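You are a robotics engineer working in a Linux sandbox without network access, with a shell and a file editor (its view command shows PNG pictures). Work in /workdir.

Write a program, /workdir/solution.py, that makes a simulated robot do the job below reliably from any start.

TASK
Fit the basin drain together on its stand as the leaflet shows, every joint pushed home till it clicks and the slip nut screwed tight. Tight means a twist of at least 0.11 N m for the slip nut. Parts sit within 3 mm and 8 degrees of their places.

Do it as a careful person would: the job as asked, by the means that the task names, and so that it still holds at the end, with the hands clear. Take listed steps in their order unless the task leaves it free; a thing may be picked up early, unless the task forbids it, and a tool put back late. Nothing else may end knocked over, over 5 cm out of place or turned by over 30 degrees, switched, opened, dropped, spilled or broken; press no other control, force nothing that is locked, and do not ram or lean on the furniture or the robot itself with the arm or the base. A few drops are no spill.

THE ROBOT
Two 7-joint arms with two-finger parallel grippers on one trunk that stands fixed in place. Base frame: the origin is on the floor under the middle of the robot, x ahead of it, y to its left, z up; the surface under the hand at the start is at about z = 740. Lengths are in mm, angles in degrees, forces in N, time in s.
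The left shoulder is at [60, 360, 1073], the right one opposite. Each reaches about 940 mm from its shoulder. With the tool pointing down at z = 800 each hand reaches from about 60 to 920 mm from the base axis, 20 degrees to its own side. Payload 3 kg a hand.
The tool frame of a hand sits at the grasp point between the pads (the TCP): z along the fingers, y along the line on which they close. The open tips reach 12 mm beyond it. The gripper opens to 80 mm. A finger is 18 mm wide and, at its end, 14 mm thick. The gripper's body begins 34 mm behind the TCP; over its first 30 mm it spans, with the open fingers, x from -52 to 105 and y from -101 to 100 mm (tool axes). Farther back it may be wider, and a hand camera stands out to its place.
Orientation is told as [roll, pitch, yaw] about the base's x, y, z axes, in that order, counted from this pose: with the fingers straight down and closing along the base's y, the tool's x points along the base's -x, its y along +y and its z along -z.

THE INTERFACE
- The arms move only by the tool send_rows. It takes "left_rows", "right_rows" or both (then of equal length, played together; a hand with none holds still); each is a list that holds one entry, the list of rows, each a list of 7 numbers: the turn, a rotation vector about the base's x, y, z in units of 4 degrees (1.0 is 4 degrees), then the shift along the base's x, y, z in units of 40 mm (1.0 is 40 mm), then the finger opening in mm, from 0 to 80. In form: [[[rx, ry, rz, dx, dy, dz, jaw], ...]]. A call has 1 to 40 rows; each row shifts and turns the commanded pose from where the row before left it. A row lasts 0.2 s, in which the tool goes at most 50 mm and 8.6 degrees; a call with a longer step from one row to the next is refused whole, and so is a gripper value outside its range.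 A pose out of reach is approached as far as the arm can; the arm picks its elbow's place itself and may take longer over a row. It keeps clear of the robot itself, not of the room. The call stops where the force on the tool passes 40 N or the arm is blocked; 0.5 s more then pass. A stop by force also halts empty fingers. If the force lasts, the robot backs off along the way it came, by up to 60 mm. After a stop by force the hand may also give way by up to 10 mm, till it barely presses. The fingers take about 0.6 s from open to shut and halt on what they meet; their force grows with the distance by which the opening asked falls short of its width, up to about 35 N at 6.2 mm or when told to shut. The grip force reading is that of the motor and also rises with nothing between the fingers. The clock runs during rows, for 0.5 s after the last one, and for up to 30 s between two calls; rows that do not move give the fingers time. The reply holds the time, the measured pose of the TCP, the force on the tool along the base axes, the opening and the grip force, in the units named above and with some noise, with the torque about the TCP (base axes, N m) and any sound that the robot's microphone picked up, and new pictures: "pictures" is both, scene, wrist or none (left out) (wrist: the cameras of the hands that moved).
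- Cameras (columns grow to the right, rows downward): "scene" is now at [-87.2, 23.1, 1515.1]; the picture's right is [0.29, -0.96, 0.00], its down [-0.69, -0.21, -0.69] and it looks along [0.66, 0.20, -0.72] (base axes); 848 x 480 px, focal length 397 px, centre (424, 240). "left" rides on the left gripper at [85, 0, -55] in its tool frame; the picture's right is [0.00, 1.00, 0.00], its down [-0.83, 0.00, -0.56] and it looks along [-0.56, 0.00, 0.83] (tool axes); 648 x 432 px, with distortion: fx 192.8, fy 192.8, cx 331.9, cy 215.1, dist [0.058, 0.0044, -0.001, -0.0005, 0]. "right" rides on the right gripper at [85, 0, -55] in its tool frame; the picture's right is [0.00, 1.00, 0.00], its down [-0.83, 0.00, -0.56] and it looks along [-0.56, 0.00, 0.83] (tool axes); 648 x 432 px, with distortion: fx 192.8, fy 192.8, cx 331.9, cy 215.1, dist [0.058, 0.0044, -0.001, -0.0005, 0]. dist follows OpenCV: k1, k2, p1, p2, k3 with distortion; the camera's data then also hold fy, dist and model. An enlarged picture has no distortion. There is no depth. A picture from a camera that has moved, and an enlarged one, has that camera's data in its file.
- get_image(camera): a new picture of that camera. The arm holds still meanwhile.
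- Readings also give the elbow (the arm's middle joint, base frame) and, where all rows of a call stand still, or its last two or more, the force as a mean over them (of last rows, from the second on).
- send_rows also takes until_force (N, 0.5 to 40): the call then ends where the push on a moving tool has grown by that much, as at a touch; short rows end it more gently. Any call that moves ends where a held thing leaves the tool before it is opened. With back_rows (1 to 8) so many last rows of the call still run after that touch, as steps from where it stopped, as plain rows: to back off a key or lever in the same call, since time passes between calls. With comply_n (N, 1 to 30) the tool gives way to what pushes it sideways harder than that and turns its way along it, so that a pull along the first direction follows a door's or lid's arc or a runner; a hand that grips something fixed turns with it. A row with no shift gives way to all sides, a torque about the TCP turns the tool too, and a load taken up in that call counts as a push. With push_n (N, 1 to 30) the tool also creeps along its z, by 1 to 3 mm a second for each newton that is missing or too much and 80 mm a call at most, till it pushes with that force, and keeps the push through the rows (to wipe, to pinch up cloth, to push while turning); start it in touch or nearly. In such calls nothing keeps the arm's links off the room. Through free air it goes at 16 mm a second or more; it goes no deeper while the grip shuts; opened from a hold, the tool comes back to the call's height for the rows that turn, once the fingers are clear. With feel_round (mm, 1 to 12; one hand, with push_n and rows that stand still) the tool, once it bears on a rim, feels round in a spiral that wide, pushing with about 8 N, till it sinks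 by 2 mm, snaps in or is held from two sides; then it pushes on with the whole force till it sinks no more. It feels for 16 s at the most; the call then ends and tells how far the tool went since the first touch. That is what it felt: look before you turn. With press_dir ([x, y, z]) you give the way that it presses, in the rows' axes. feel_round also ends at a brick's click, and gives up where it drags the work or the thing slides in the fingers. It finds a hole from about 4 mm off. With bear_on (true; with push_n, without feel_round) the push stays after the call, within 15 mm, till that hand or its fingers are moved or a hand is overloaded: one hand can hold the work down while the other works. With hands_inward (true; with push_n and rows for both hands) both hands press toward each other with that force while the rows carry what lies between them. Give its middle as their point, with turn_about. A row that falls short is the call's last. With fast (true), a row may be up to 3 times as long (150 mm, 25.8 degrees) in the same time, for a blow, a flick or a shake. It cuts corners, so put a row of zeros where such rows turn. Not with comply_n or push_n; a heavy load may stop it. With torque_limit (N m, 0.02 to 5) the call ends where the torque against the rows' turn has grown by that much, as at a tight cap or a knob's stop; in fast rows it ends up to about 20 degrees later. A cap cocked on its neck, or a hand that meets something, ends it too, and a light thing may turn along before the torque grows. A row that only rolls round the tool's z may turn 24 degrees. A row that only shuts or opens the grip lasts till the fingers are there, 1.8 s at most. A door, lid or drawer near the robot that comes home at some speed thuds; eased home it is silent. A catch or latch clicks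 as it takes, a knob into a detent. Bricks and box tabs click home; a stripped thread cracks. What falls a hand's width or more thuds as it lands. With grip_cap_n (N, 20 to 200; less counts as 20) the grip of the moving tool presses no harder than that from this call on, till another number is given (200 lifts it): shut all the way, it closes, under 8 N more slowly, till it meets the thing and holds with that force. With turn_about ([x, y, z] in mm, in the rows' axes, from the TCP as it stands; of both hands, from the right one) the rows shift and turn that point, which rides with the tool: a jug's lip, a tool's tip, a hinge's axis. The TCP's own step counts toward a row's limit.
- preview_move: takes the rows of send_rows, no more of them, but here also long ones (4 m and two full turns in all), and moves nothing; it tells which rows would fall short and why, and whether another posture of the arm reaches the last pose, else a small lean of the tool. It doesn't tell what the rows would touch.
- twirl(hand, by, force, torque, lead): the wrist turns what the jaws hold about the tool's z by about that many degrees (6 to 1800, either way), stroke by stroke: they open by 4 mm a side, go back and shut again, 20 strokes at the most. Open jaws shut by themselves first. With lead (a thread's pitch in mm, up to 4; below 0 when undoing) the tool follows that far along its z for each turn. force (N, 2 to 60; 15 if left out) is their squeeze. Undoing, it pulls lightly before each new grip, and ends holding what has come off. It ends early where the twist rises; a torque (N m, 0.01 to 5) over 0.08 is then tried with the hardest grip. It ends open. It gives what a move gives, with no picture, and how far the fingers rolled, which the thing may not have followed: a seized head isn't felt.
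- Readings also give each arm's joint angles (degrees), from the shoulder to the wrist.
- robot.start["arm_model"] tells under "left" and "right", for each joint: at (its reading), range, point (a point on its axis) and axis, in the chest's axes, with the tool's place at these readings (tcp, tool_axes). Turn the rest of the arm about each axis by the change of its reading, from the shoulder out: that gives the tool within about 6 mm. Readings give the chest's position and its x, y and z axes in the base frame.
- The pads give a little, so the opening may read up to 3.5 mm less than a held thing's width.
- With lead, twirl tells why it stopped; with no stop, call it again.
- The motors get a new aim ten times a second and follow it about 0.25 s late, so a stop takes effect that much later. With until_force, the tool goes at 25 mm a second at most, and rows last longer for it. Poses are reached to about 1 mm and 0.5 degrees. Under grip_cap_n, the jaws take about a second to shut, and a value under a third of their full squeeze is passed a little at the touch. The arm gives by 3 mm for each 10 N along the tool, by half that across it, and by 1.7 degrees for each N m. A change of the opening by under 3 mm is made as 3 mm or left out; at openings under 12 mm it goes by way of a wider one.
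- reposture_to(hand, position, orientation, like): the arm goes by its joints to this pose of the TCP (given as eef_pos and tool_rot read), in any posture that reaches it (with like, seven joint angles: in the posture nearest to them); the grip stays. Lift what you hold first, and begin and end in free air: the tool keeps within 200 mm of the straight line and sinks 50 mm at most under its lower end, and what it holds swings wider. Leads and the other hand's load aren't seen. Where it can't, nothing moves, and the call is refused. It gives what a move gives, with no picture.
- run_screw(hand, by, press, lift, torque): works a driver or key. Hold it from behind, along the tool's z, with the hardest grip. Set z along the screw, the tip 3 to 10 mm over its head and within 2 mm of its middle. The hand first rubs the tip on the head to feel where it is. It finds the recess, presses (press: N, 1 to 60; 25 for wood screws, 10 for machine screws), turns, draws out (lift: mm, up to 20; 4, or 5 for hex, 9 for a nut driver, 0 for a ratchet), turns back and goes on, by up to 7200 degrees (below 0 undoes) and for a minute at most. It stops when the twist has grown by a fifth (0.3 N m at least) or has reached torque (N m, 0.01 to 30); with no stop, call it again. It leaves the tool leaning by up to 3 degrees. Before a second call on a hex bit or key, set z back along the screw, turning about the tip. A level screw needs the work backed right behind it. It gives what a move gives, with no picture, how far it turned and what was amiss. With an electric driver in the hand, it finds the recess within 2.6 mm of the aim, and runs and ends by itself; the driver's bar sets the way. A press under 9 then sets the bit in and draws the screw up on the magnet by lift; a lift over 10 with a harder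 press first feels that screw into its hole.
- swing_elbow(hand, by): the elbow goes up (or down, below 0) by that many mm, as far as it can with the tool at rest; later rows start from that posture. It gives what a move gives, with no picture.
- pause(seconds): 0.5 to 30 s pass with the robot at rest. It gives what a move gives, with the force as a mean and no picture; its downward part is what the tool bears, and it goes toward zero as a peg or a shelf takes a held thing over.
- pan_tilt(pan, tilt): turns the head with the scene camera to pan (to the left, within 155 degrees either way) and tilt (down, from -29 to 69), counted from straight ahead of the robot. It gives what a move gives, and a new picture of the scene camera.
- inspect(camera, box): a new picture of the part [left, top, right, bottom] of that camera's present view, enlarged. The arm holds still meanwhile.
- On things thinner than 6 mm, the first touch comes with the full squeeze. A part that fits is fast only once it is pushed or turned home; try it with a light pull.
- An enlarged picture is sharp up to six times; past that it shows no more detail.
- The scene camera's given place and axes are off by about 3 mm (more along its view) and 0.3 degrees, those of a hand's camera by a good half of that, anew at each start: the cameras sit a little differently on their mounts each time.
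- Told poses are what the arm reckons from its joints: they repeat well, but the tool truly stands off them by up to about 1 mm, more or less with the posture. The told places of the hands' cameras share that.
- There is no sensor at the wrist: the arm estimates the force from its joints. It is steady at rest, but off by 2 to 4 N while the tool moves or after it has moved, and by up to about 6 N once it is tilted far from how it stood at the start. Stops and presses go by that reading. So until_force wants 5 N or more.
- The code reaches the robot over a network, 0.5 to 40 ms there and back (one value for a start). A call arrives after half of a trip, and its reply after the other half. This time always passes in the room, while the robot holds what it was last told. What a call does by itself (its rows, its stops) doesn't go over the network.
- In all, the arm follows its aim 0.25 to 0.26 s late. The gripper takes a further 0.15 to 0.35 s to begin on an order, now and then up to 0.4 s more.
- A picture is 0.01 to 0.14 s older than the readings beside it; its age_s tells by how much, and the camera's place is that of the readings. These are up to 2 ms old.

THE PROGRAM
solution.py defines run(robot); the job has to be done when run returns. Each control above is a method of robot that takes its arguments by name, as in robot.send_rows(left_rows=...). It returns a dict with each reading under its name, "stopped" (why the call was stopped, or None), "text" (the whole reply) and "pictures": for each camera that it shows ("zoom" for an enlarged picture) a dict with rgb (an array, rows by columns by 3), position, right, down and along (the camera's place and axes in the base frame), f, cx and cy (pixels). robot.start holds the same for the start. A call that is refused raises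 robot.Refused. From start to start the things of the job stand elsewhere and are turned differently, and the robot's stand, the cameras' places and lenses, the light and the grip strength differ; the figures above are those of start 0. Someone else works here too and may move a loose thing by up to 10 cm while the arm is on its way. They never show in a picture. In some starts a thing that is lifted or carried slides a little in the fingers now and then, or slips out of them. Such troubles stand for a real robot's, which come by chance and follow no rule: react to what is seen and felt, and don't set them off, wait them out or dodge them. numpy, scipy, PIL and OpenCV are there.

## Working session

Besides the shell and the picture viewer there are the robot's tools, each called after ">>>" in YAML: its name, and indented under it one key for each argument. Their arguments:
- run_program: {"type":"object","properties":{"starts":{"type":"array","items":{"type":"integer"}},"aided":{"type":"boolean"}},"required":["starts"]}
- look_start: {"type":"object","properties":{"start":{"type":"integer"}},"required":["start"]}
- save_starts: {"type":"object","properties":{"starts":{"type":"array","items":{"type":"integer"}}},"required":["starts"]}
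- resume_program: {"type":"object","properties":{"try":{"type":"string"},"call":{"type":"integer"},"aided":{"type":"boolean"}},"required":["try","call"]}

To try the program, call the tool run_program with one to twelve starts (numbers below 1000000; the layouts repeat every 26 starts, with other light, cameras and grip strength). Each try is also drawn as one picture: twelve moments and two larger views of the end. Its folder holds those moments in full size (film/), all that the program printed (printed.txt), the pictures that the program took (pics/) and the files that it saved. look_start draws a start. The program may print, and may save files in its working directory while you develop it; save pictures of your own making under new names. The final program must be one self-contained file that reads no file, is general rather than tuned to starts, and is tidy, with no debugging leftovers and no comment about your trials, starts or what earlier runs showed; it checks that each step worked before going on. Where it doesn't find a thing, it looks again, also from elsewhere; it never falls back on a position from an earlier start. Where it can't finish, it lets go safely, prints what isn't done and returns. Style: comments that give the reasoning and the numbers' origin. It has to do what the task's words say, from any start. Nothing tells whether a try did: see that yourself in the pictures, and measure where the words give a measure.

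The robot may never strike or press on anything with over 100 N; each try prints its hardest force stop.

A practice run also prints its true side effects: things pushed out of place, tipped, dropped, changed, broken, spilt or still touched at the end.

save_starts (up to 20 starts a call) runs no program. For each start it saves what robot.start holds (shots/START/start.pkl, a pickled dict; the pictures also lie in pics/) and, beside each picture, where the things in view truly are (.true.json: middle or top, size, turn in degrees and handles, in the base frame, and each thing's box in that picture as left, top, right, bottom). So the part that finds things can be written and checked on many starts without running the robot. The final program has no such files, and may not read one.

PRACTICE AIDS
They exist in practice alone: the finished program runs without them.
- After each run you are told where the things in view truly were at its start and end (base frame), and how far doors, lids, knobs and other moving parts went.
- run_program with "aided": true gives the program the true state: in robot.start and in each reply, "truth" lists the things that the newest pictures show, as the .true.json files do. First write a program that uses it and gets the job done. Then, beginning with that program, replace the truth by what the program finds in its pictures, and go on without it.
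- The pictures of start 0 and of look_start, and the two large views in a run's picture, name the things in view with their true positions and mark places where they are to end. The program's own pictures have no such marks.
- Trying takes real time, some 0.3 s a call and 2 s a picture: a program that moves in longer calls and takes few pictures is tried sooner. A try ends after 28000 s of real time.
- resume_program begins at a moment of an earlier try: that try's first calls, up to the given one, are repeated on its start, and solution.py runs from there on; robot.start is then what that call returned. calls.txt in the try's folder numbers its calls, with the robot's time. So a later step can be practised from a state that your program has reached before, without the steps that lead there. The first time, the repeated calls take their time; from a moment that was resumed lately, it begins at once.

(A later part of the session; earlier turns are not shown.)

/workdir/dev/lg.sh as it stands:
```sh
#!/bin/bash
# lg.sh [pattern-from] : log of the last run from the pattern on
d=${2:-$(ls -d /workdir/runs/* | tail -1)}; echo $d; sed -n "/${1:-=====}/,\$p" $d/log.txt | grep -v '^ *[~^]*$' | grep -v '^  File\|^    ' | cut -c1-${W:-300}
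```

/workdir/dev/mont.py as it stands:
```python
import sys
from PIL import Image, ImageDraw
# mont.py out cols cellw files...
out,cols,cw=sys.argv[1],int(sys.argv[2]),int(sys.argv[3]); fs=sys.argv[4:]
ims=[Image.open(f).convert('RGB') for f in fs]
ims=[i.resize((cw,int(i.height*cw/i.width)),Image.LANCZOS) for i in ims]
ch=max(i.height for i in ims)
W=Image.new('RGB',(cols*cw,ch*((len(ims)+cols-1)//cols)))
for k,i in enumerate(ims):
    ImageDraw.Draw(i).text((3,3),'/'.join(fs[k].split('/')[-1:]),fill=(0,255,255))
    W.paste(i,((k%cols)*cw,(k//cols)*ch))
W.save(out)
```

```bash
cd /workdir/dev; W=230 ./lg.sh "===== adapter" | sed 's/ | stan.*//' | head -50; python3 mont.py /tmp/m.png 3 530 $(ls ../runs/024_start49/v*.jpg | head -9)
```

```text
/workdir/runs/024_start49
===== adapter call 151 cpu 1
  152 repo l t267  [ 623.8  412.1 1113.8] [  0.3   0.  -26.4] F [-0.5 -0.5  0.2] w73.0 dq6  
  153 repo l t269  [ 450.6  479.1 1169.9] [-0.2  0.  -0.3] F [ 0.6 -1.1  0.2] w73.0 dq2  
survey sho 0.81 cap 0.85 sta 0.63 ada 0.85 lea 0.70 sli 0.87 tai 0.56 bias [3.7 3.7 0. ] wall 728
plan adapter ('left', 'hold', array([-0.7, -0.4, 36.9]), 'z', array([ 0.2,  0.1, -1. ]), 'q', array([ -7.,  20.,  -4., 132., -15.,  14.,  33.]), None) 0.1s
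  156 send l t272  [ 449.9  480.3 1170.1] [-0.2  0.  -0.3] F [ 0.2 -0.7  0. ] w73.0  
  157 repo l t274  [ 570.9  497.6 1026.6] [ 4.8 -6.9 16.9] F [ 0.  -1.2  0.3] w73.0 dq1  
  158 repo l t275  [624.8 461.6 858.6] [  0.  -14.9  29.9] F [-1.5 -0.8 -0.4] w73.0 dq0  
search adapter v159 m0.85 [646.3 472.3 762.2] err[ 1.3 -0.7 -0.8] 0.4s
  160 send l t276  [630.2 462.8 845.2] [  0.  -14.8  29.9] F [-0.6 -0.8 -0.1] w73.0  
  161 send l t280 {'until_force': 14} [645.8 472.2 775.3] [  0.  -14.8  29.9] F [-0.2 -0.4  0.3] w73.0  adap [645, 473, 763] y-90.0 t0
  162 send l t280  [645.7 472.3 776.5] [  0.  -14.8  30.4] F [-0.1 -0.6  0.2] w73.0  
  163 send l t282  [645.8 472.3 776.5] [  0.  -14.9  30.4] F [ 0.1 -0.5  0.5] w54.0  
  164 send l t284  [645.4 472.7 816.6] [  0.  -14.8  30.4] F [-1.1 -1.5 -1.1] w54.0  
hold adapter v165 0.78 0.78 0.78 0.78 0.78 moved [-0.1 -0.5 -0.4] [-0.   0.2  0. ] [646.2 472.3 802.7] err[ 1.2 -0.7 -0.3]
  166 repo l t285  [645.4 471.1 866.9] [  0.  -14.8  30.4] F [-0.1 -1.6  0. ] w54.0 dq0  
  167 repo l t286  [ 704.   294.4 1001. ] [  1.5 -14.9  15.6] F [  5.4 -15.   11.4] w0.0 dq23 ['heard: thud', 'stopped (left hand): the held thing left the tool'] adap [647, 479, 771] y-179.0 t128
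TROUBLE 167 the part slipped out of the fingers
  168 repo l t288  [ 449.6  479.3 1170.7] [ 0.  -0.1 -0.3] F [-0.2 -0.2 -1.4] w0.0 dq1  
search adapter v170 m0.76 [633.6 495.5 767.2] err[ 0.6  0.5 -0.8] 0.6s
search tailpiece v170 m0.55 [664.  532.1 795. ] err[-2.  -1.9 -0. ] 2.3s
survey sho 0.81 cap 0.84 sta 0.63 lea 0.68 sli 0.87 tai 0.48 bias [5.6 3.1 0. ] wall 727
plan adapter ('left', 'hold', array([-0.5,  2. , 36.1]), 'z', array([-0.1,  0.7, -0.7]), 'q', array([ 10.,  36.,  -6., 108., -50.,  61., -21.]), None) 0.1s
  171 send l t294  [ 449.8  479.8 1170.2] [ 0.   0.1 -0.2] F [ 0.   0.1 -1.1] w75.0  
  172 repo l t295  [ 570.3  482.4 1026. ] [ 15.5  20.4 -22. ] F [-0.8 -1.5 -0.4] w75.0 dq4  
  173 repo l t297  [646.9 420.9 826.7] [ 20.8  43.4 -53. ] F [-1.2 -1.6  1.4] w75.0 dq0  
search adapter v174 m0.75 [633.  495.7 767.3] err[-0.   0.7 -0.7] 0.4s
  175 send l t298  [644.4 432.6 817.9] [ 20.4  42.8 -53.6] F [-1.2 -1.4  0.5] w75.0  
  176 send l t302 {'until_force': 14} [637.4 482.8 769. ] [ 20.8  43.2 -53.3] F [-1.9 -1.8 -0.2] w75.0  adap [633, 495, 768] y-158.0 t90
  177 send l t304  [637.3 482.8 769. ] [ 20.8  43.2 -53. ] F [-1.5 -2.1 -0.2] w54.0  
  178 send l t305  [637.1 483.2 809. ] [ 20.8  43.2 -53. ] F [-3.  -1.1  0.6] w54.0  
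hold adapter v179 0.81 0.81 0.81 0.81 0.46 moved [-0.1 -0.4  0. ] [-0.  -0.9  0. ] [632.4 495.9 807.4] err[-0.6  0.9  0.4]
  180 repo l t307  [633.  404.9 948. ] [ 55.3  19.4 -12.1] F [-3.  -3.4  1.8] w0.0 dq18 ['heard: thud', 'stopped (left hand): the held thing left the tool'] adap [767, 436, 770] y-97.0 t75
TROUBLE 180 the part slipped out of the fingers
  181 repo l t309  [ 542.3  472.2 1058.6] [23.8 14.6 -2.9] F [-1.  -1.7  1. ] w0.0 dq4  
  182 repo l t310  [ 449.8  479.9 1170.1] [0.  0.1 0.1] F [ 0.1 -1.5  0.2] w0.0 dq1  
search adapter v184 m0.69 [766.6 376.8 767.3] err[ 3.6  0.8 -1.7] 0.7s
survey sho 0.82 cap 0.86 sta 0.63 lea 0.69 sli 0.87 tai 0.51 bias [5.1 3.3 0. ] wall 727
plan adapter None 5.5s
plan adapter None 5.9s
TROUBLE 184 no way to take the adapter
survey sho 0.82 cap 0.86 sta 0.63 ada 0.69 lea 0.68 sli 0.87 tai 0.52 bias [5.1 3.3 0. ] wall 727
plan adapter None 5.4s
plan adapter None 5.8s
TROUBLE 186 no way to take the adapter
survey sho 0.83 cap 0.86 sta 0.63 ada 0.70 lea 0.67 sli 0.87 tai 0.53 bias [5.1 3.3 0. ] wall 727
plan adapter None 5.5s
plan adapter None 5.9s
TROUBLE 188 no way to take the adapter
```

View /tmp/m.png

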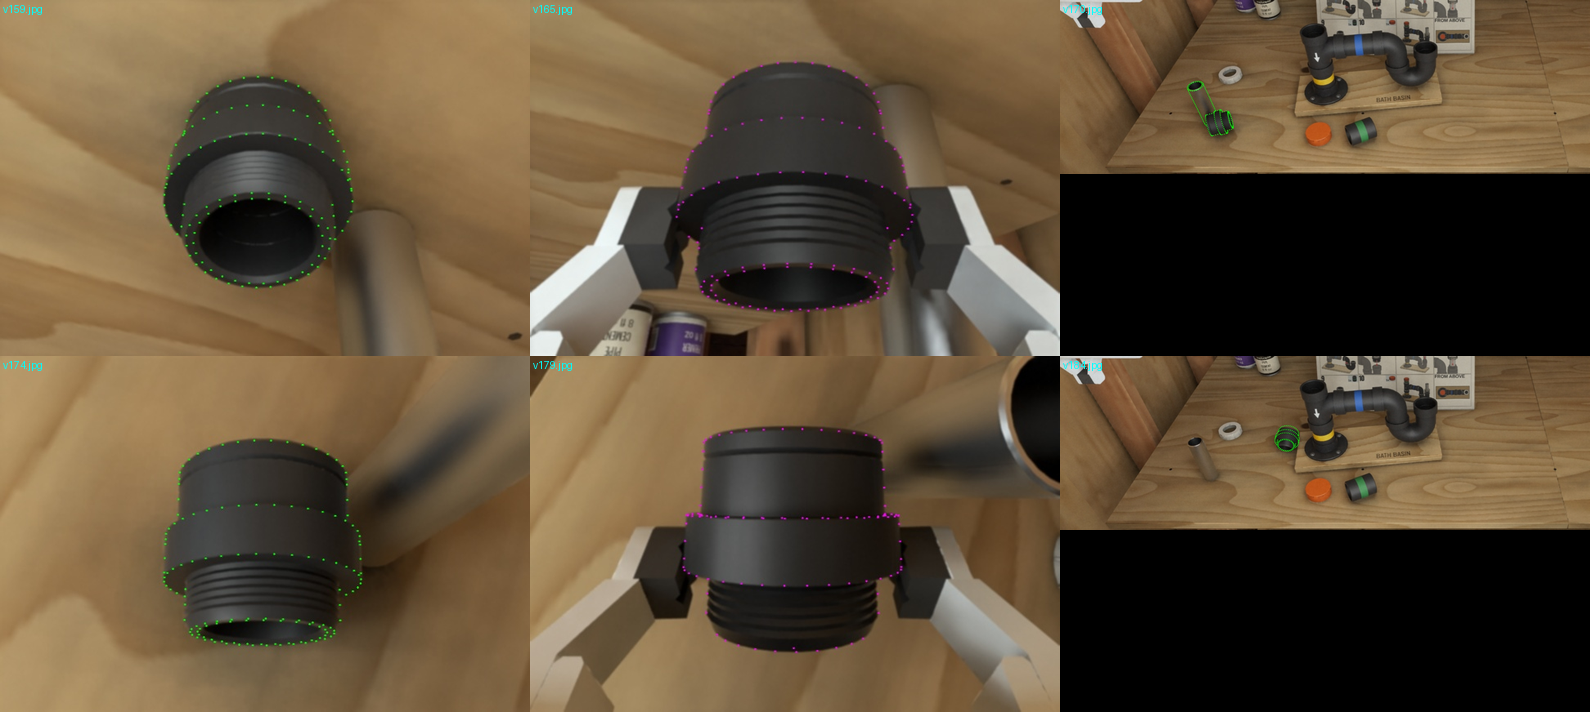

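>>> resume_program:
  try: "023_start49"
  call: 151
  aided: true

```text
start 49: the program ran to its end; ended at 402 s after 48 calls; force stops 0; side effects: drain adapter on the floor; picture: runs/025_start49/film.png
truly, at the start (base frame, mm): drain stand middle [768.0, 183.0, 763.0], turned -82.0 degrees; chrome tailpiece middle [666.0, 534.0, 795.0], turned -83.0 degrees; medium drain pipe middle [706.0, 636.0, 764.0], turned 107.0 degrees; sanitary tee middle [748.0, 435.0, 795.0], turned -25.0 degrees; long drain pipe middle [589.0, -53.0, 764.0], turned -29.0 degrees; drain trap middle [753.0, -117.0, 769.0], turned 176.0 degrees; trap adapter middle [645.0, 473.0, 763.0], turned -90.0 degrees; slip nut middle [819.0, 540.0, 748.0], turned 41.0 degrees; short drain pipe middle [610.0, 177.0, 764.0], turned -145.0 degrees; test cap middle [615.0, 273.0, 750.0], turned 75.0 degrees
truly, at the end (base frame, mm): drain stand middle [761.0, 177.0, 763.0], turned -83.0 degrees; chrome tailpiece middle [666.0, 534.0, 795.0], turned -83.0 degrees; medium drain pipe middle [748.0, 278.0, 807.0], turned -82.0 degrees; sanitary tee middle [750.0, 262.0, 882.0], turned -82.0 degrees; long drain pipe middle [760.0, 185.0, 889.0], turned -172.0 degrees; drain trap middle [772.0, 80.0, 839.0], turned -173.0 degrees; trap adapter middle [726.0, 704.0, 28.0], turned -180.0 degrees; slip nut middle [819.0, 540.0, 748.0], turned 41.0 degrees; short drain pipe middle [610.0, 177.0, 764.0], turned -145.0 degrees; test cap middle [615.0, 273.0, 750.0], turned 75.0 degrees
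Stopped, as no way to take the adapter.  Not done: fit the adapter; fit the tailpiece; fit the slip nut; tighten the slip nut; fit the short pipe; fit the cap
163 the part slipped out of the fingers; 178 the part slipped out of the fingers; 187 no way to take the adapter; 189 no way to take the adapter; 191 no way to take the adapter; 193 no way to take the
```

```bash
cd /workdir/dev; W=230 ./lg.sh "===== adapter" | sed 's/ | stan.*//' | head -42
```

```text
/workdir/runs/025_start49
===== adapter call 151 cpu 0
  152 repo l t267  [ 623.9  412.  1113.8] [  0.2   0.  -26.2] F [-0.1 -0.5  0. ] w73.0 dq6  
  153 repo l t269  [ 450.8  479.5 1169.7] [0.2 0.1 0. ] F [-0.2 -1.  -0.1] w73.0 dq1  
survey sho 0.82 cap 0.86 sta 0.63 ada 0.85 lea 0.70 sli 0.88 tai 0.54 bias [3.7 3.7 0. ] wall 728
plan adapter ('left', 'hold', array([-0.7, -0.4, 36.9]), 'z', array([ 0.2,  0.1, -1. ]), 'q', array([ -7.,  20.,  -4., 132., -15.,  14.,  33.]), None) 0.1s
  156 send l t272  [ 450.1  480.7 1169.8] [0.1 0.  0. ] F [ 0.  -1.3 -0.1] w73.0  
  157 repo l t274  [ 570.3  497.5 1026.7] [ 4.9 -7.3 16.8] F [ 0.1 -1.7  0.2] w73.0 dq1  
  158 repo l t275  [625.3 461.  859.1] [  0.3 -14.8  29.8] F [-1.4 -1.2 -0.2] w73.0 dq1  
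search adapter v159 m0.85 [646.6 472.3 762.2] err[ 1.6 -0.7 -0.8] 0.4s
  160 send l t276  [630.  463.9 843.7] [ -0.4 -15.   30. ] F [-1.4 -0.8 -0.2] w73.0  
  161 send l t280 {'until_force': 14} [645.6 471.1 776.4] [  0.  -14.8  29.9] F [-0.6 -1.  -0.1] w73.0  adap [645, 473, 763] y-90.0 t0
  162 send l t281  [645.6 471.2 776.4] [  0.  -14.8  29.9] F [-0.6 -0.7 -0.1] w54.0  
  163 send l t283  [645.6 471.8 817. ] [  0.  -14.8  29.9] F [-1.1 -1.6  0.4] w0.0 ['stopped in row 4 (left hand): the held thing left the tool'] adap [650, 467, 763] y-90.0 t0
TROUBLE 163 the part slipped out of the fingers
  164 repo l t285  [ 587.5  505.8 1013.2] [ 4.7 -7.3 17.1] F [-0.7 -0.9 -0.2] w0.0 dq2  
  165 repo l t286  [ 450.   479.6 1170.3] [ 0.  -0.1  0. ] F [ 0.2 -0.9 -0.3] w0.0 dq1  
search adapter v167 m0.85 [651.1 467.1 762.4] err[ 1.1  0.1 -0.6] 0.6s
survey sho 0.81 cap 0.85 sta 0.63 lea 0.68 sli 0.87 tai 0.52 bias [5.9 3.1 0. ] wall 727
plan adapter ('left', 'hold', array([-0.7, -0.4, 36.9]), 'z', array([ 0.2,  0.1, -1. ]), 'q', array([ -6.,  21.,  -4., 130., -15.,  15.,  34.]), None) 0.1s
  168 send l t290  [ 450.2  479.6 1170.3] [0.  0.  0.1] F [ 0.5 -1.  -0.1] w75.0  
  169 repo l t291  [ 573.9  495.1 1027.2] [ 4.9 -7.4 16.8] F [-1.1 -0.5  0.5] w75.0 dq1  
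  170 repo l t293  [631.1 455.6 858.9] [  0.1 -14.8  29.8] F [-0.6 -2.4 -0.4] w75.0 dq0  
search adapter v171 m0.85 [651.1 467.2 762.3] err[ 1.1  0.2 -0.7] 0.4s
  172 send l t294  [634.8 457.9 843.9] [ -0.1 -15.   30.2] F [-0.1 -1.4  0. ] w75.0  
  173 send l t297 {'until_force': 14} [651.  466.2 777.1] [ -0.1 -15.   30.3] F [-1.2 -0.8  1.2] w75.0  adap [650, 467, 763] y-90.0 t0
  174 send l t299  [651.  466.5 777. ] [ -0.1 -15.   30.2] F [-0.9 -1.   0.9] w54.0  
  175 send l t300  [650.7 466.3 816.5] [ -0.1 -15.   30.2] F [-1.4 -1.9 -1.2] w54.0  
hold adapter v176 0.77 0.77 0.77 0.77 0.78 moved [ 0.3 -1.   0. ] [ 0.2  0.2 -0. ] [651.1 466.1 801.7] err[ 1.1  0.1 -0.3]
  177 repo l t302  [651.3 466.1 927.3] [ -0.1 -15.   30.3] F [-0.1 -1.1 -0.7] w54.0 dq1  
  178 repo l t303  [ 735.5  334.9 1013. ] [  2.  -14.5   6.6] F [ 0.  -3.6  0.2] w0.0 dq6 ['heard: thud', 'stopped (left hand): the held thing left the tool'] adap [765, 603, 774] y-20.0 t83
TROUBLE 178 the part slipped out of the fingers
  179 repo l t306  [ 449.6  480.1 1170.3] [ 0.  -0.3  0. ] F [-0.9 -0.7 -0.1] w0.0 dq1 ['heard: thud'] adap [726, 704, 28] y-180.0 t90
search adapter v181 m0.00 [935.  -10.  762.5] err[ 209.  -716.   734.5] 0.4s
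search tailpiece v181 m0.50 [665.2 532.6 794.9] err[-0.8 -1.4 -0.1] 2.2s
  182 repo l t311  [ 600.1  230.8 1120.2] [ 0.  -0.2  0. ] F [ 0.  -1.1  0.7] w0.0 dq3  
search adapter v183 m0.18 [790.   40.  762.5] err[  64.  -664.   734.5] 0.3s
  184 repo l t313  [ 450.1  479.9 1170. ] [ 0.  -0.1  0. ] F [0.2 0.1 0.1] w0.0 dq1  
  185 repo l t315  [ 600.4  540.3 1120.2] [ 0.  -0.1  0. ] F [-0.8 -1.3 -0.5] w0.0 dq2  
search adapter v186 m0.40 [940.8 729.8 767.3] err[214.8  25.8 739.3] 0.4s
  187 repo l t317  [ 449.7  479.7 1170.3] [ 0.1 -0.3  0. ] F [ 1.1 -1.4  1. ] w0.0 dq2  
survey sho 0.81 cap 0.84 sta 0.63 lea 0.68 sli 0.86 tai 0.50 bias [5.9 3.2 0. ] wall 727
```

```bash
cd /workdir; ls; ls dev; wc -l dev/*.py; ls runs | tail -30
```

```text
__pycache__
dev
pics
runs
shots
solution.py
start0
a_geom.py
b_arm.py
basic.py
both.sh
c_vision.py
cases.pkl
cases.py
d1.py
d2.py
d3.py
d4.py
d5.py
d_plan.py
e_job.old
e_job.py
f_dev.py
g1.py
g2.py
g3.py
g4.py
g5.py
g6.py
geo0.py
last.sh
lg.sh
lib.py
m.png
m0.png
m1.png
m2.png
mk.sh
mkd.sh
mont.py
o1.png
o2.png
o3.png
o4.png
p1.py
st1.py
st2.py
summ.py
t2.py
t3.py
t4.py
t5.py
t_arm.py
t_false.py
t_kin.py
t_part.py
t_plan.py
t_survey.py
x.py
x1.py
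x2.py
x3.py
x4.py
x5.py
x6.py
x7.py
   333 dev/a_geom.py
   119 dev/b_arm.py
    72 dev/basic.py
   237 dev/c_vision.py
    19 dev/cases.py
    11 dev/d1.py
    14 dev/d2.py
    14 dev/d3.py
     5 dev/d4.py
     9 dev/d5.py
   337 dev/d_plan.py
   700 dev/e_job.py
   116 dev/f_dev.py
    28 dev/g1.py
    31 dev/g2.py
    12 dev/g3.py
    13 dev/g4.py
    24 dev/g5.py
    12 dev/g6.py
    91 dev/geo0.py
    11 dev/lib.py
    12 dev/mont.py
    41 dev/p1.py
    13 dev/st1.py
    10 dev/st2.py
    11 dev/summ.py
    12 dev/t2.py
    13 dev/t3.py
     9 dev/t4.py
    12 dev/t5.py
    20 dev/t_arm.py
    15 dev/t_false.py
    55 dev/t_kin.py
    24 dev/t_part.py
    28 dev/t_plan.py
    14 dev/t_survey.py
     9 dev/x.py
    30 dev/x1.py
    26 dev/x2.py
    12 dev/x3.py
    30 dev/x4.py
    21 dev/x5.py
    21 dev/x6.py
    10 dev/x7.py
  2656 total
010_start13
010_start15
010_start16
010_start18
010_start21
010_start23
010_start24
010_start25
010_start3
011_start2
012_start18
013_start18
014_start18
015_start18
016_start18
017_start18
018_start18
019_start18
020_start18
021_start18
022_start18
022_start4
023_start27
023_start30
023_start36
023_start37
023_start40
023_start49
024_start49
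025_start49
```

```bash
cd /workdir/dev; cat a_geom.py
```

```text
"""Fit the basin drain together on its stand, in the order of the leaflet.

Lengths are in mm, angles in degrees, forces in N.  A pose is a 4 x 4 matrix in the base frame.
"""
import functools

import cv2
import numpy as np
from scipy.spatial.distance import cdist
from scipy.spatial.transform import Rotation

EX, EY, EZ = np.eye(3)
BENCH_Z = 740.0
TOOL_DOWN = np.diag([-1.0, 1.0, -1.0])  # the tool's axes at roll = pitch = yaw = 0


# ------------------------------------------------------------------------------------------ poses

def pose(R=np.eye(3), p=(0.0, 0.0, 0.0)):
    T = np.eye(4)
    T[:3, :3], T[:3, 3] = R, p
    return T


def shift(p):
    return pose(p=p)


def turn(axis, angle, about=np.zeros(3)):
    R = Rotation.from_rotvec(np.asarray(axis) * angle, degrees=True).as_matrix()
    return pose(R, about - R @ about)


def moved(T, d):
    """T (one pose or many) shifted by d in the base frame."""
    T = T.copy()
    T[..., :3, 3] += d
    return T


def place(T, P):
    """The points P, given in the frame T (one pose or many), in the base frame."""
    return P @ np.swapaxes(T[..., :3, :3], -1, -2) + T[..., None, :3, 3]


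def unit(v):
    return v / (np.linalg.norm(v, axis=-1, keepdims=True) + 1e-12)


def square_to(a):
    """Two unit vectors square to a and to each other."""
    u = unit(np.cross(a, EX if abs(a[0]) < 0.9 else EY))
    return u, np.cross(a, u)


def between(a, b):
    return float(np.degrees(np.arctan2(np.linalg.norm(np.cross(a, b)), a @ b)))


def gap(A, B):
    """The shift and the rotation vector that take the pose A to B."""
    return B[:3, 3] - A[:3, 3], Rotation.from_matrix(B[:3, :3] @ A[:3, :3].T).as_rotvec(degrees=True)


def heading(v):
    return float(np.degrees(np.arctan2(v[1], v[0])))


inv = np.linalg.inv
norm = np.linalg.norm


# ----------------------------------------------------------------------------------------- shapes

class Shape:
    """A union of cylinders and boxes, with the edges that a camera can see on it."""

    def __init__(self):
        self.rods = np.zeros((0, 8))   # middle, axis, half length, radius
        self.boxes = []                # pose, half sizes
        self.edges = np.zeros((0, 6))  # a point on a sharp edge, the edge's direction
        self.limbs = np.zeros((0, 7))  # a point on the axis of a round stretch, that axis, radius

    def ring(self, middle, axis, radius):
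        t = np.linspace(0, 2 * np.pi, int(max(10, 1.5 * radius)), endpoint=False)
        u, v = square_to(axis)
        out = np.outer(np.cos(t), u) + np.outer(np.sin(t), v)
        self.edges = np.vstack([self.edges, np.hstack([middle + radius * out, np.cross(axis, out)])])
        return self

    def lines(self, *corners, shut=True):
        corners = np.array(corners, float)
        for a, b in zip(corners, np.roll(corners, -1, 0) if shut else corners[1:]):
            n = int(norm(b - a) / 6)
            points = a + np.outer((np.arange(n) + 0.5) / n, b - a)
            self.edges = np.vstack([self.edges, np.hstack([points, np.tile(unit(b - a), (n, 1))])])
        return self

    def tube(self, axis, start, end, radius, at=(0.0, 0.0, 0.0), rims=True, bore=None):
        """A cylinder along axis through the point at; bore is the radius of its open ends."""
        at = np.array(at, float)
        self.rods = np.vstack([self.rods, [*(at + axis * (start + end) / 2), *axis, (end - start) / 2, radius]])
        n = max(1, int((end - start) / 4))
        for s in start + (end - start) * (np.arange(n) + 0.5) / n:
            self.limbs = np.vstack([self.limbs, [*(at + axis * s), *axis, radius]])
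        for s in (start, end):
            for r in (rims and radius, bore):
                if r:
                    self.ring(at + axis * s, axis, r)
        return self

    def bend(self, middle, u, v, sweep, angle, radius):
        """A pipe on an arc of radius sweep that starts at middle + sweep * u and turns toward v."""
        def station(t):
            return middle + sweep * (np.cos(t) * u + np.sin(t) * v), np.cos(t) * v - np.sin(t) * u

        for t in np.radians(np.arange(7.5, angle, 15.0)):  # thinner, so as not to hide the true outline
            p, a = station(t)
            self.rods = np.vstack([self.rods, [*p, *a, 0.14 * sweep, radius - 0.5]])
        for t in np.radians(np.arange(3.0, angle, 6.0)):
            p, a = station(t)
            self.limbs = np.vstack([self.limbs, [*p, *a, radius]])
        return self

    def box(self, low, high):
        low, high = np.array(low, float), np.array(high, float)
        self.boxes = self.boxes + [(shift((low + high) / 2), (high - low) / 2)]
        return self

    def at(self, T):
        """This shape, put at the pose T."""
        s = Shape()
        for name in ('rods', 'edges', 'limbs'):
            a = getattr(self, name)
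            setattr(s, name, np.hstack([place(T, a[:, :3]), a[:, 3:6] @ T[:3, :3].T, a[:, 6:]]))
        s.boxes = [(T @ B, half) for B, half in self.boxes]
        return s

    def __add__(self, other):
        s = Shape()
        for name in ('rods', 'edges', 'limbs'):
            setattr(s, name, np.vstack([getattr(self, name), getattr(other, name)]))
        s.boxes = self.boxes + other.boxes
        return s

    def hulls(self, n=16):
        """For each cylinder and box, points whose convex hull it is."""
        t = np.linspace(0, 2 * np.pi, n, endpoint=False)
        out = []
        for rod in self.rods:
            u, v = square_to(rod[3:6])
            circle = rod[:3] + rod[7] * (np.outer(np.cos(t), u) + np.outer(np.sin(t), v))
            out.append(np.vstack([circle - rod[3:6] * rod[6], circle + rod[3:6] * rod[6]]))
        signs = np.array([[i, j, k] for i in (-1, 1) for j in (-1, 1) for k in (-1, 1)])
        return out + [place(B, signs * half) for B, half in self.boxes]

    def skin(self):
        """Points spread over the surface: the hulls, and a circle half way along each long cylinder."""
        hulls = self.hulls(10)
        return np.vstack(hulls + [(hull[:10] + hull[10:]) / 2 for hull, rod in zip(hulls, self.rods) if rod[6] > 20])

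    def distance(self, P):
        """How far the points P (n x 3) lie outside the shape; below 0 inside."""
        d = np.full(len(P), 1e3)
        if len(self.rods):
            c, a = self.rods[:, :3], self.rods[:, 3:6]
            z = P @ a.T - (c * a).sum(1)
            out = np.sqrt(np.maximum((P * P).sum(1)[:, None] - 2 * P @ c.T + (c * c).sum(1) - z * z, 0)) - self.rods[:, 7]
            z = np.abs(z) - self.rods[:, 6]
            d = (np.hypot(np.maximum(out, 0), np.maximum(z, 0)) + np.minimum(np.maximum(out, z), 0)).min(1)
        for B, half in self.boxes:
            q = np.abs((P - B[:3, 3]) @ B[:3, :3]) - half
            d = np.minimum(d, norm(np.maximum(q, 0), axis=1) + np.minimum(q.max(1), 0))
        return d

    def hides(self, P, eye):
        """Which of the points P the shape hides from the eye (0.2 mm is pared off, so not its own edges)."""
        ray = eye - P
        hidden = np.zeros(len(P), bool)
        if len(self.rods):
            a, half, r = self.rods[:, 3:6], self.rods[:, 6] - 0.2, self.rods[:, 7] - 0.2
            w = P[:, None] - self.rods[:, :3]
            z, dz = (w * a).sum(2), ray @ a.T + 1e-9
            A = (ray * ray).sum(1)[:, None] - dz * dz + 1e-9
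            B = (w * ray[:, None]).sum(2) - z * dz
            disc = B * B - A * ((w * w).sum(2) - z * z - r * r)
            root = np.sqrt(np.maximum(disc, 0))
            t0, t1 = (-half - z) / dz, (half - z) / dz
            enter = np.maximum(np.maximum((-B - root) / A, np.minimum(t0, t1)), 0)
            leave = np.minimum(np.minimum((-B + root) / A, np.maximum(t0, t1)), 1)
            hidden = ((disc > 0) & (enter < leave)).any(1)
        for B, half in self.boxes:
            q, d = (P - B[:3, 3]) @ B[:3, :3], ray @ B[:3, :3] + 1e-9
            t0, t1 = (0.2 - half - q) / d, (half - 0.2 - q) / d
            hidden |= np.maximum(np.minimum(t0, t1).max(1), 0) < np.minimum(np.maximum(t0, t1).min(1), 1)
        return hidden

    def outline(self, eye):
        """The edge points seen from the eye, and at each the direction across its edge and the line of sight."""
        c, a, r = self.limbs[:, :3], self.limbs[:, 3:6], self.limbs[:, 6:]
        w = eye - c
        w = w - a * (w * a).sum(1, keepdims=True)
        k = np.minimum(r / (norm(w, axis=1, keepdims=True) + 1e-9), 1)
        toward, side = k * unit(w), np.sqrt(1 - k * k) * np.cross(a, unit(w))
        sharp = self.edges[:, :3]
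        P = np.vstack([sharp, c + r * (toward + side), c + r * (toward - side)])
        across = np.vstack([unit(np.cross(self.edges[:, 3:], sharp - eye)), toward + side, toward - side])
        seen = ~self.hides(P, eye)
        return P[seen], across[seen]


# ------------------------------------------------------------------------------------------ parts
# All sizes were measured in enlarged pictures of the hands' cameras.

HUB, SOCKET = 28.3, 18.0  # a fitting's outer radius, and how deep a pipe sits in it


class Part:
    """shape, face (what of it bears its colour) and rests (its ways to lie or stand) are in the part's own frame.

    holds: where the pads can take it, as (point, axis, width).  A round part looks the same when
    spun about its z, a reversible one also when turned end for end.
    """

    def __init__(self, shape, colour, holds, rests, is_round=True, reversible=False, face=None):
        self.shape, self.colour, self.holds, self.face = shape, colour, holds, face or shape
        self.is_round, self.reversible = is_round, reversible
        self.skin = self.face.skin()
        self.middle = (self.skin.min(0) + self.skin.max(0)) / 2
        self.size = float(norm(shape.skin() - self.middle, axis=1).max())
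        self.rests = []
        for rest in rests:  # on the bench, with its middle over the origin
            low = min(place(rest, h)[:, 2].min() for h in shape.hulls(48))
            x, y, _ = rest[:3, :3] @ self.middle
            self.rests.append(shift([-x, -y, BENCH_Z - low]) @ rest)

    def nearest(self, T, near):
        """Of the poses in which the part looks as at T, the one that is turned least from near."""
        if not self.is_round:
            return T
        was, now = near[:3, 2], T[:3, 2] * (-1 if self.reversible and T[:3, 2] @ near[:3, 2] < 0 else 1)
        axis = unit(np.cross(was, now) + 1e-9 * near[:3, 0])
        return pose(turn(axis, between(was, now))[:3, :3] @ near[:3, :3], T[:3, 3])

    def lies(self, step):
        """Its rests, each turned about the vertical in steps of that many degrees as far as that makes a difference."""
        out = []
        for rest in self.rests:
            span = step if self.is_round and abs(rest[2, 2]) > 0.9 else 180 if self.reversible else 360
            out.append(np.array([turn(EZ, a) @ rest for a in np.linspace(0, span, round(span / step), endpoint=False)]))
        return out


UPRIGHT, UPSIDE_DOWN, ON_SIDE, ON_OTHER_SIDE = np.eye(4), turn(EX, 180), turn(EX, 90), turn(EX, -90)
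ANY_WAY = [UPRIGHT, UPSIDE_DOWN, ON_SIDE]


def make_pipe(length, colour):
    h = length / 2
    shape = Shape().tube(EZ, -h, h, 24.0, bore=20.0).ring(-8 * EZ, EZ, 24.05).ring(8 * EZ, EZ, 24.05)
    spots = sorted({side * (h - back) for side in (-1, 1) for back in (13, 22, 34) if back < h})
    return Part(shape, colour, [(z * EZ, EZ, 48.0) for z in spots], [UPRIGHT, ON_SIDE], reversible=True)


def make_tee():
    """z runs up the stack and x along the branch, which sweeps down into it, as the leaflet's arrow does."""
    shape = Shape().tube(EZ, -33, 33, 25.5, rims=False).bend(np.array([40.0, 0, -32]), EZ, -EX, 39.2, 90, 24.1)
    shape.tube(EZ, -55, -33, HUB).tube(EZ, 33, 55, HUB).tube(EX, 40, 62, HUB, at=7.2 * EZ)
    shape.ring(-55 * EZ, EZ, 24.6).ring(55 * EZ, EZ, 24.6).ring(np.array([62, 0, 7.2]), EX, 24.6)
    holds = [(z * EZ, EZ, 2 * HUB) for z in (46, 53, -46)] + [(np.array([52, 0, 7.2]), EX, 2 * HUB), (7 * EZ, EZ, 51.0)]
    return Part(shape, 'black', holds, [UPRIGHT, ON_SIDE, ON_OTHER_SIDE, UPSIDE_DOWN, turn(EY, 90)], is_round=False)


def make_trap():
    """The origin is the middle of the outlet's mouth, x leads into it, z is up when it is fitted."""
    down, up = 49.3 * EX, 117.0 * EX
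    shape = Shape().tube(EX, 0, 21.7, HUB).ring(np.zeros(3), EX, 24.6)
    shape.bend(np.array([20.6, 0, -28.7]), EZ, EX, 28.7, 90, 24.2).tube(EZ, -70.2, -28.7, 24.2, at=down, rims=False)
    shape.tube(EZ, -69.5, -55.5, 27.9, at=down).bend(np.array([83.15, 0, -70.2]), -EX, -EZ, 33.85, 180, 24.2)
    shape.tube(EZ, -70.2, -43.8, 24.2, at=up, rims=False).tube(EZ, -43.8, -22.1, HUB, at=up).ring(up - 22.1 * EZ, EZ, 24.6)
    return Part(shape, 'black', [(9 * EX, EX, 2 * HUB)], [ON_OTHER_SIDE, ON_SIDE], is_round=False)


FLANGE = Shape().tube(EZ, 20.5, 26, 51.8).tube(EZ, 26, 47, 28.5).ring(47 * EZ, EZ, 24.3)


def make_stand(fitted=Shape()):
    """The origin lies on the bench under the flange, x runs along the board."""
    board = Shape().box([-70, -65, 0], [275, 65, 20]).lines([-70, -65, 20], [275, -65, 20], [275, 65, 20], [-70, 65, 20])
    for x, y in ((30, 30), (30, -30), (-30, 30), (-30, -30)):  # the washers
        board.ring(np.array([x, y, 27.0]), EZ, 5.3)
    return Part(FLANGE + board + fitted, 'black', [], [UPRIGHT], face=FLANGE)


def make_leaflet():
    """A 420 x 297 sheet that leans back on an easel; the origin is the middle of its foot.

    It is found by its lower part, as its top is out of the pictures.
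    """
    lean = turn(EY, 27)
    sheet = Shape().box([0, -210, 0], [1, 210, 120]).lines([0, -210, 120], [0, -210, 0], [0, 210, 0], [0, 210, 120], shut=False)
    easel = Shape().box([1, -210, 0], [30, 210, 297]).at(lean).box([60, -210, 0], [193, 210, 110])
    return Part(sheet.at(lean) + easel, 'grey', [], [UPRIGHT], is_round=False, face=sheet.at(lean))


def make_adapter():
    """From the bottom up: the spigot, the collar that the fingers take, and the thread."""
    shape = Shape().tube(EZ, 0, 1.2, 22.5, rims=False).tube(EZ, 1.2, 19.7, 24.1).tube(EZ, 19.7, 32, 27.3)
    shape.tube(EZ, 32, 45, 21.4, rims=False).ring(46 * EZ, EZ, 19.8).ring(46 * EZ, EZ, 17.8).ring(0 * EZ, EZ, 17.8)
    return Part(shape, 'black', [(z * EZ, EZ, 54.6) for z in (29, 34)], ANY_WAY)


def make_cap():
    """It has a seam below its chamfered top."""
    shape = Shape().tube(EZ, 0, 19.5, 27.6).ring(0 * EZ, EZ, 24.3).ring(16.3 * EZ, EZ, 27.6).ring(20.2 * EZ, EZ, 26.8)
    return Part(shape, 'orange', [(z * EZ, EZ, 55.2) for z in (5, 15)], ANY_WAY)


PARTS = {
    'stand': make_stand(),
    'leaflet': make_leaflet(),
    'medium pipe': make_pipe(76, 'yellow'),
    'tee': make_tee(),
    'long pipe': make_pipe(100, 'blue'),
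    'trap': make_trap(),
    'adapter': make_adapter(),
    'tailpiece': Part(Shape().tube(EZ, -55, 55, 16.0, bore=13.7), 'chrome',
                      [(z * EZ, EZ, 32.0) for z in (-40, -25, 25, 40)], [UPRIGHT, ON_SIDE], reversible=True),
    'slip nut': Part(Shape().tube(EZ, 0, 15.8, 26.7).ring(15.8 * EZ, EZ, 16.7).ring(0 * EZ, EZ, 21.7), 'white',
                     [(z * EZ, EZ, 54.0) for z in (3, 15)], ANY_WAY),
    'short pipe': make_pipe(58, 'green'),
    'cap': make_cap(),
}
```

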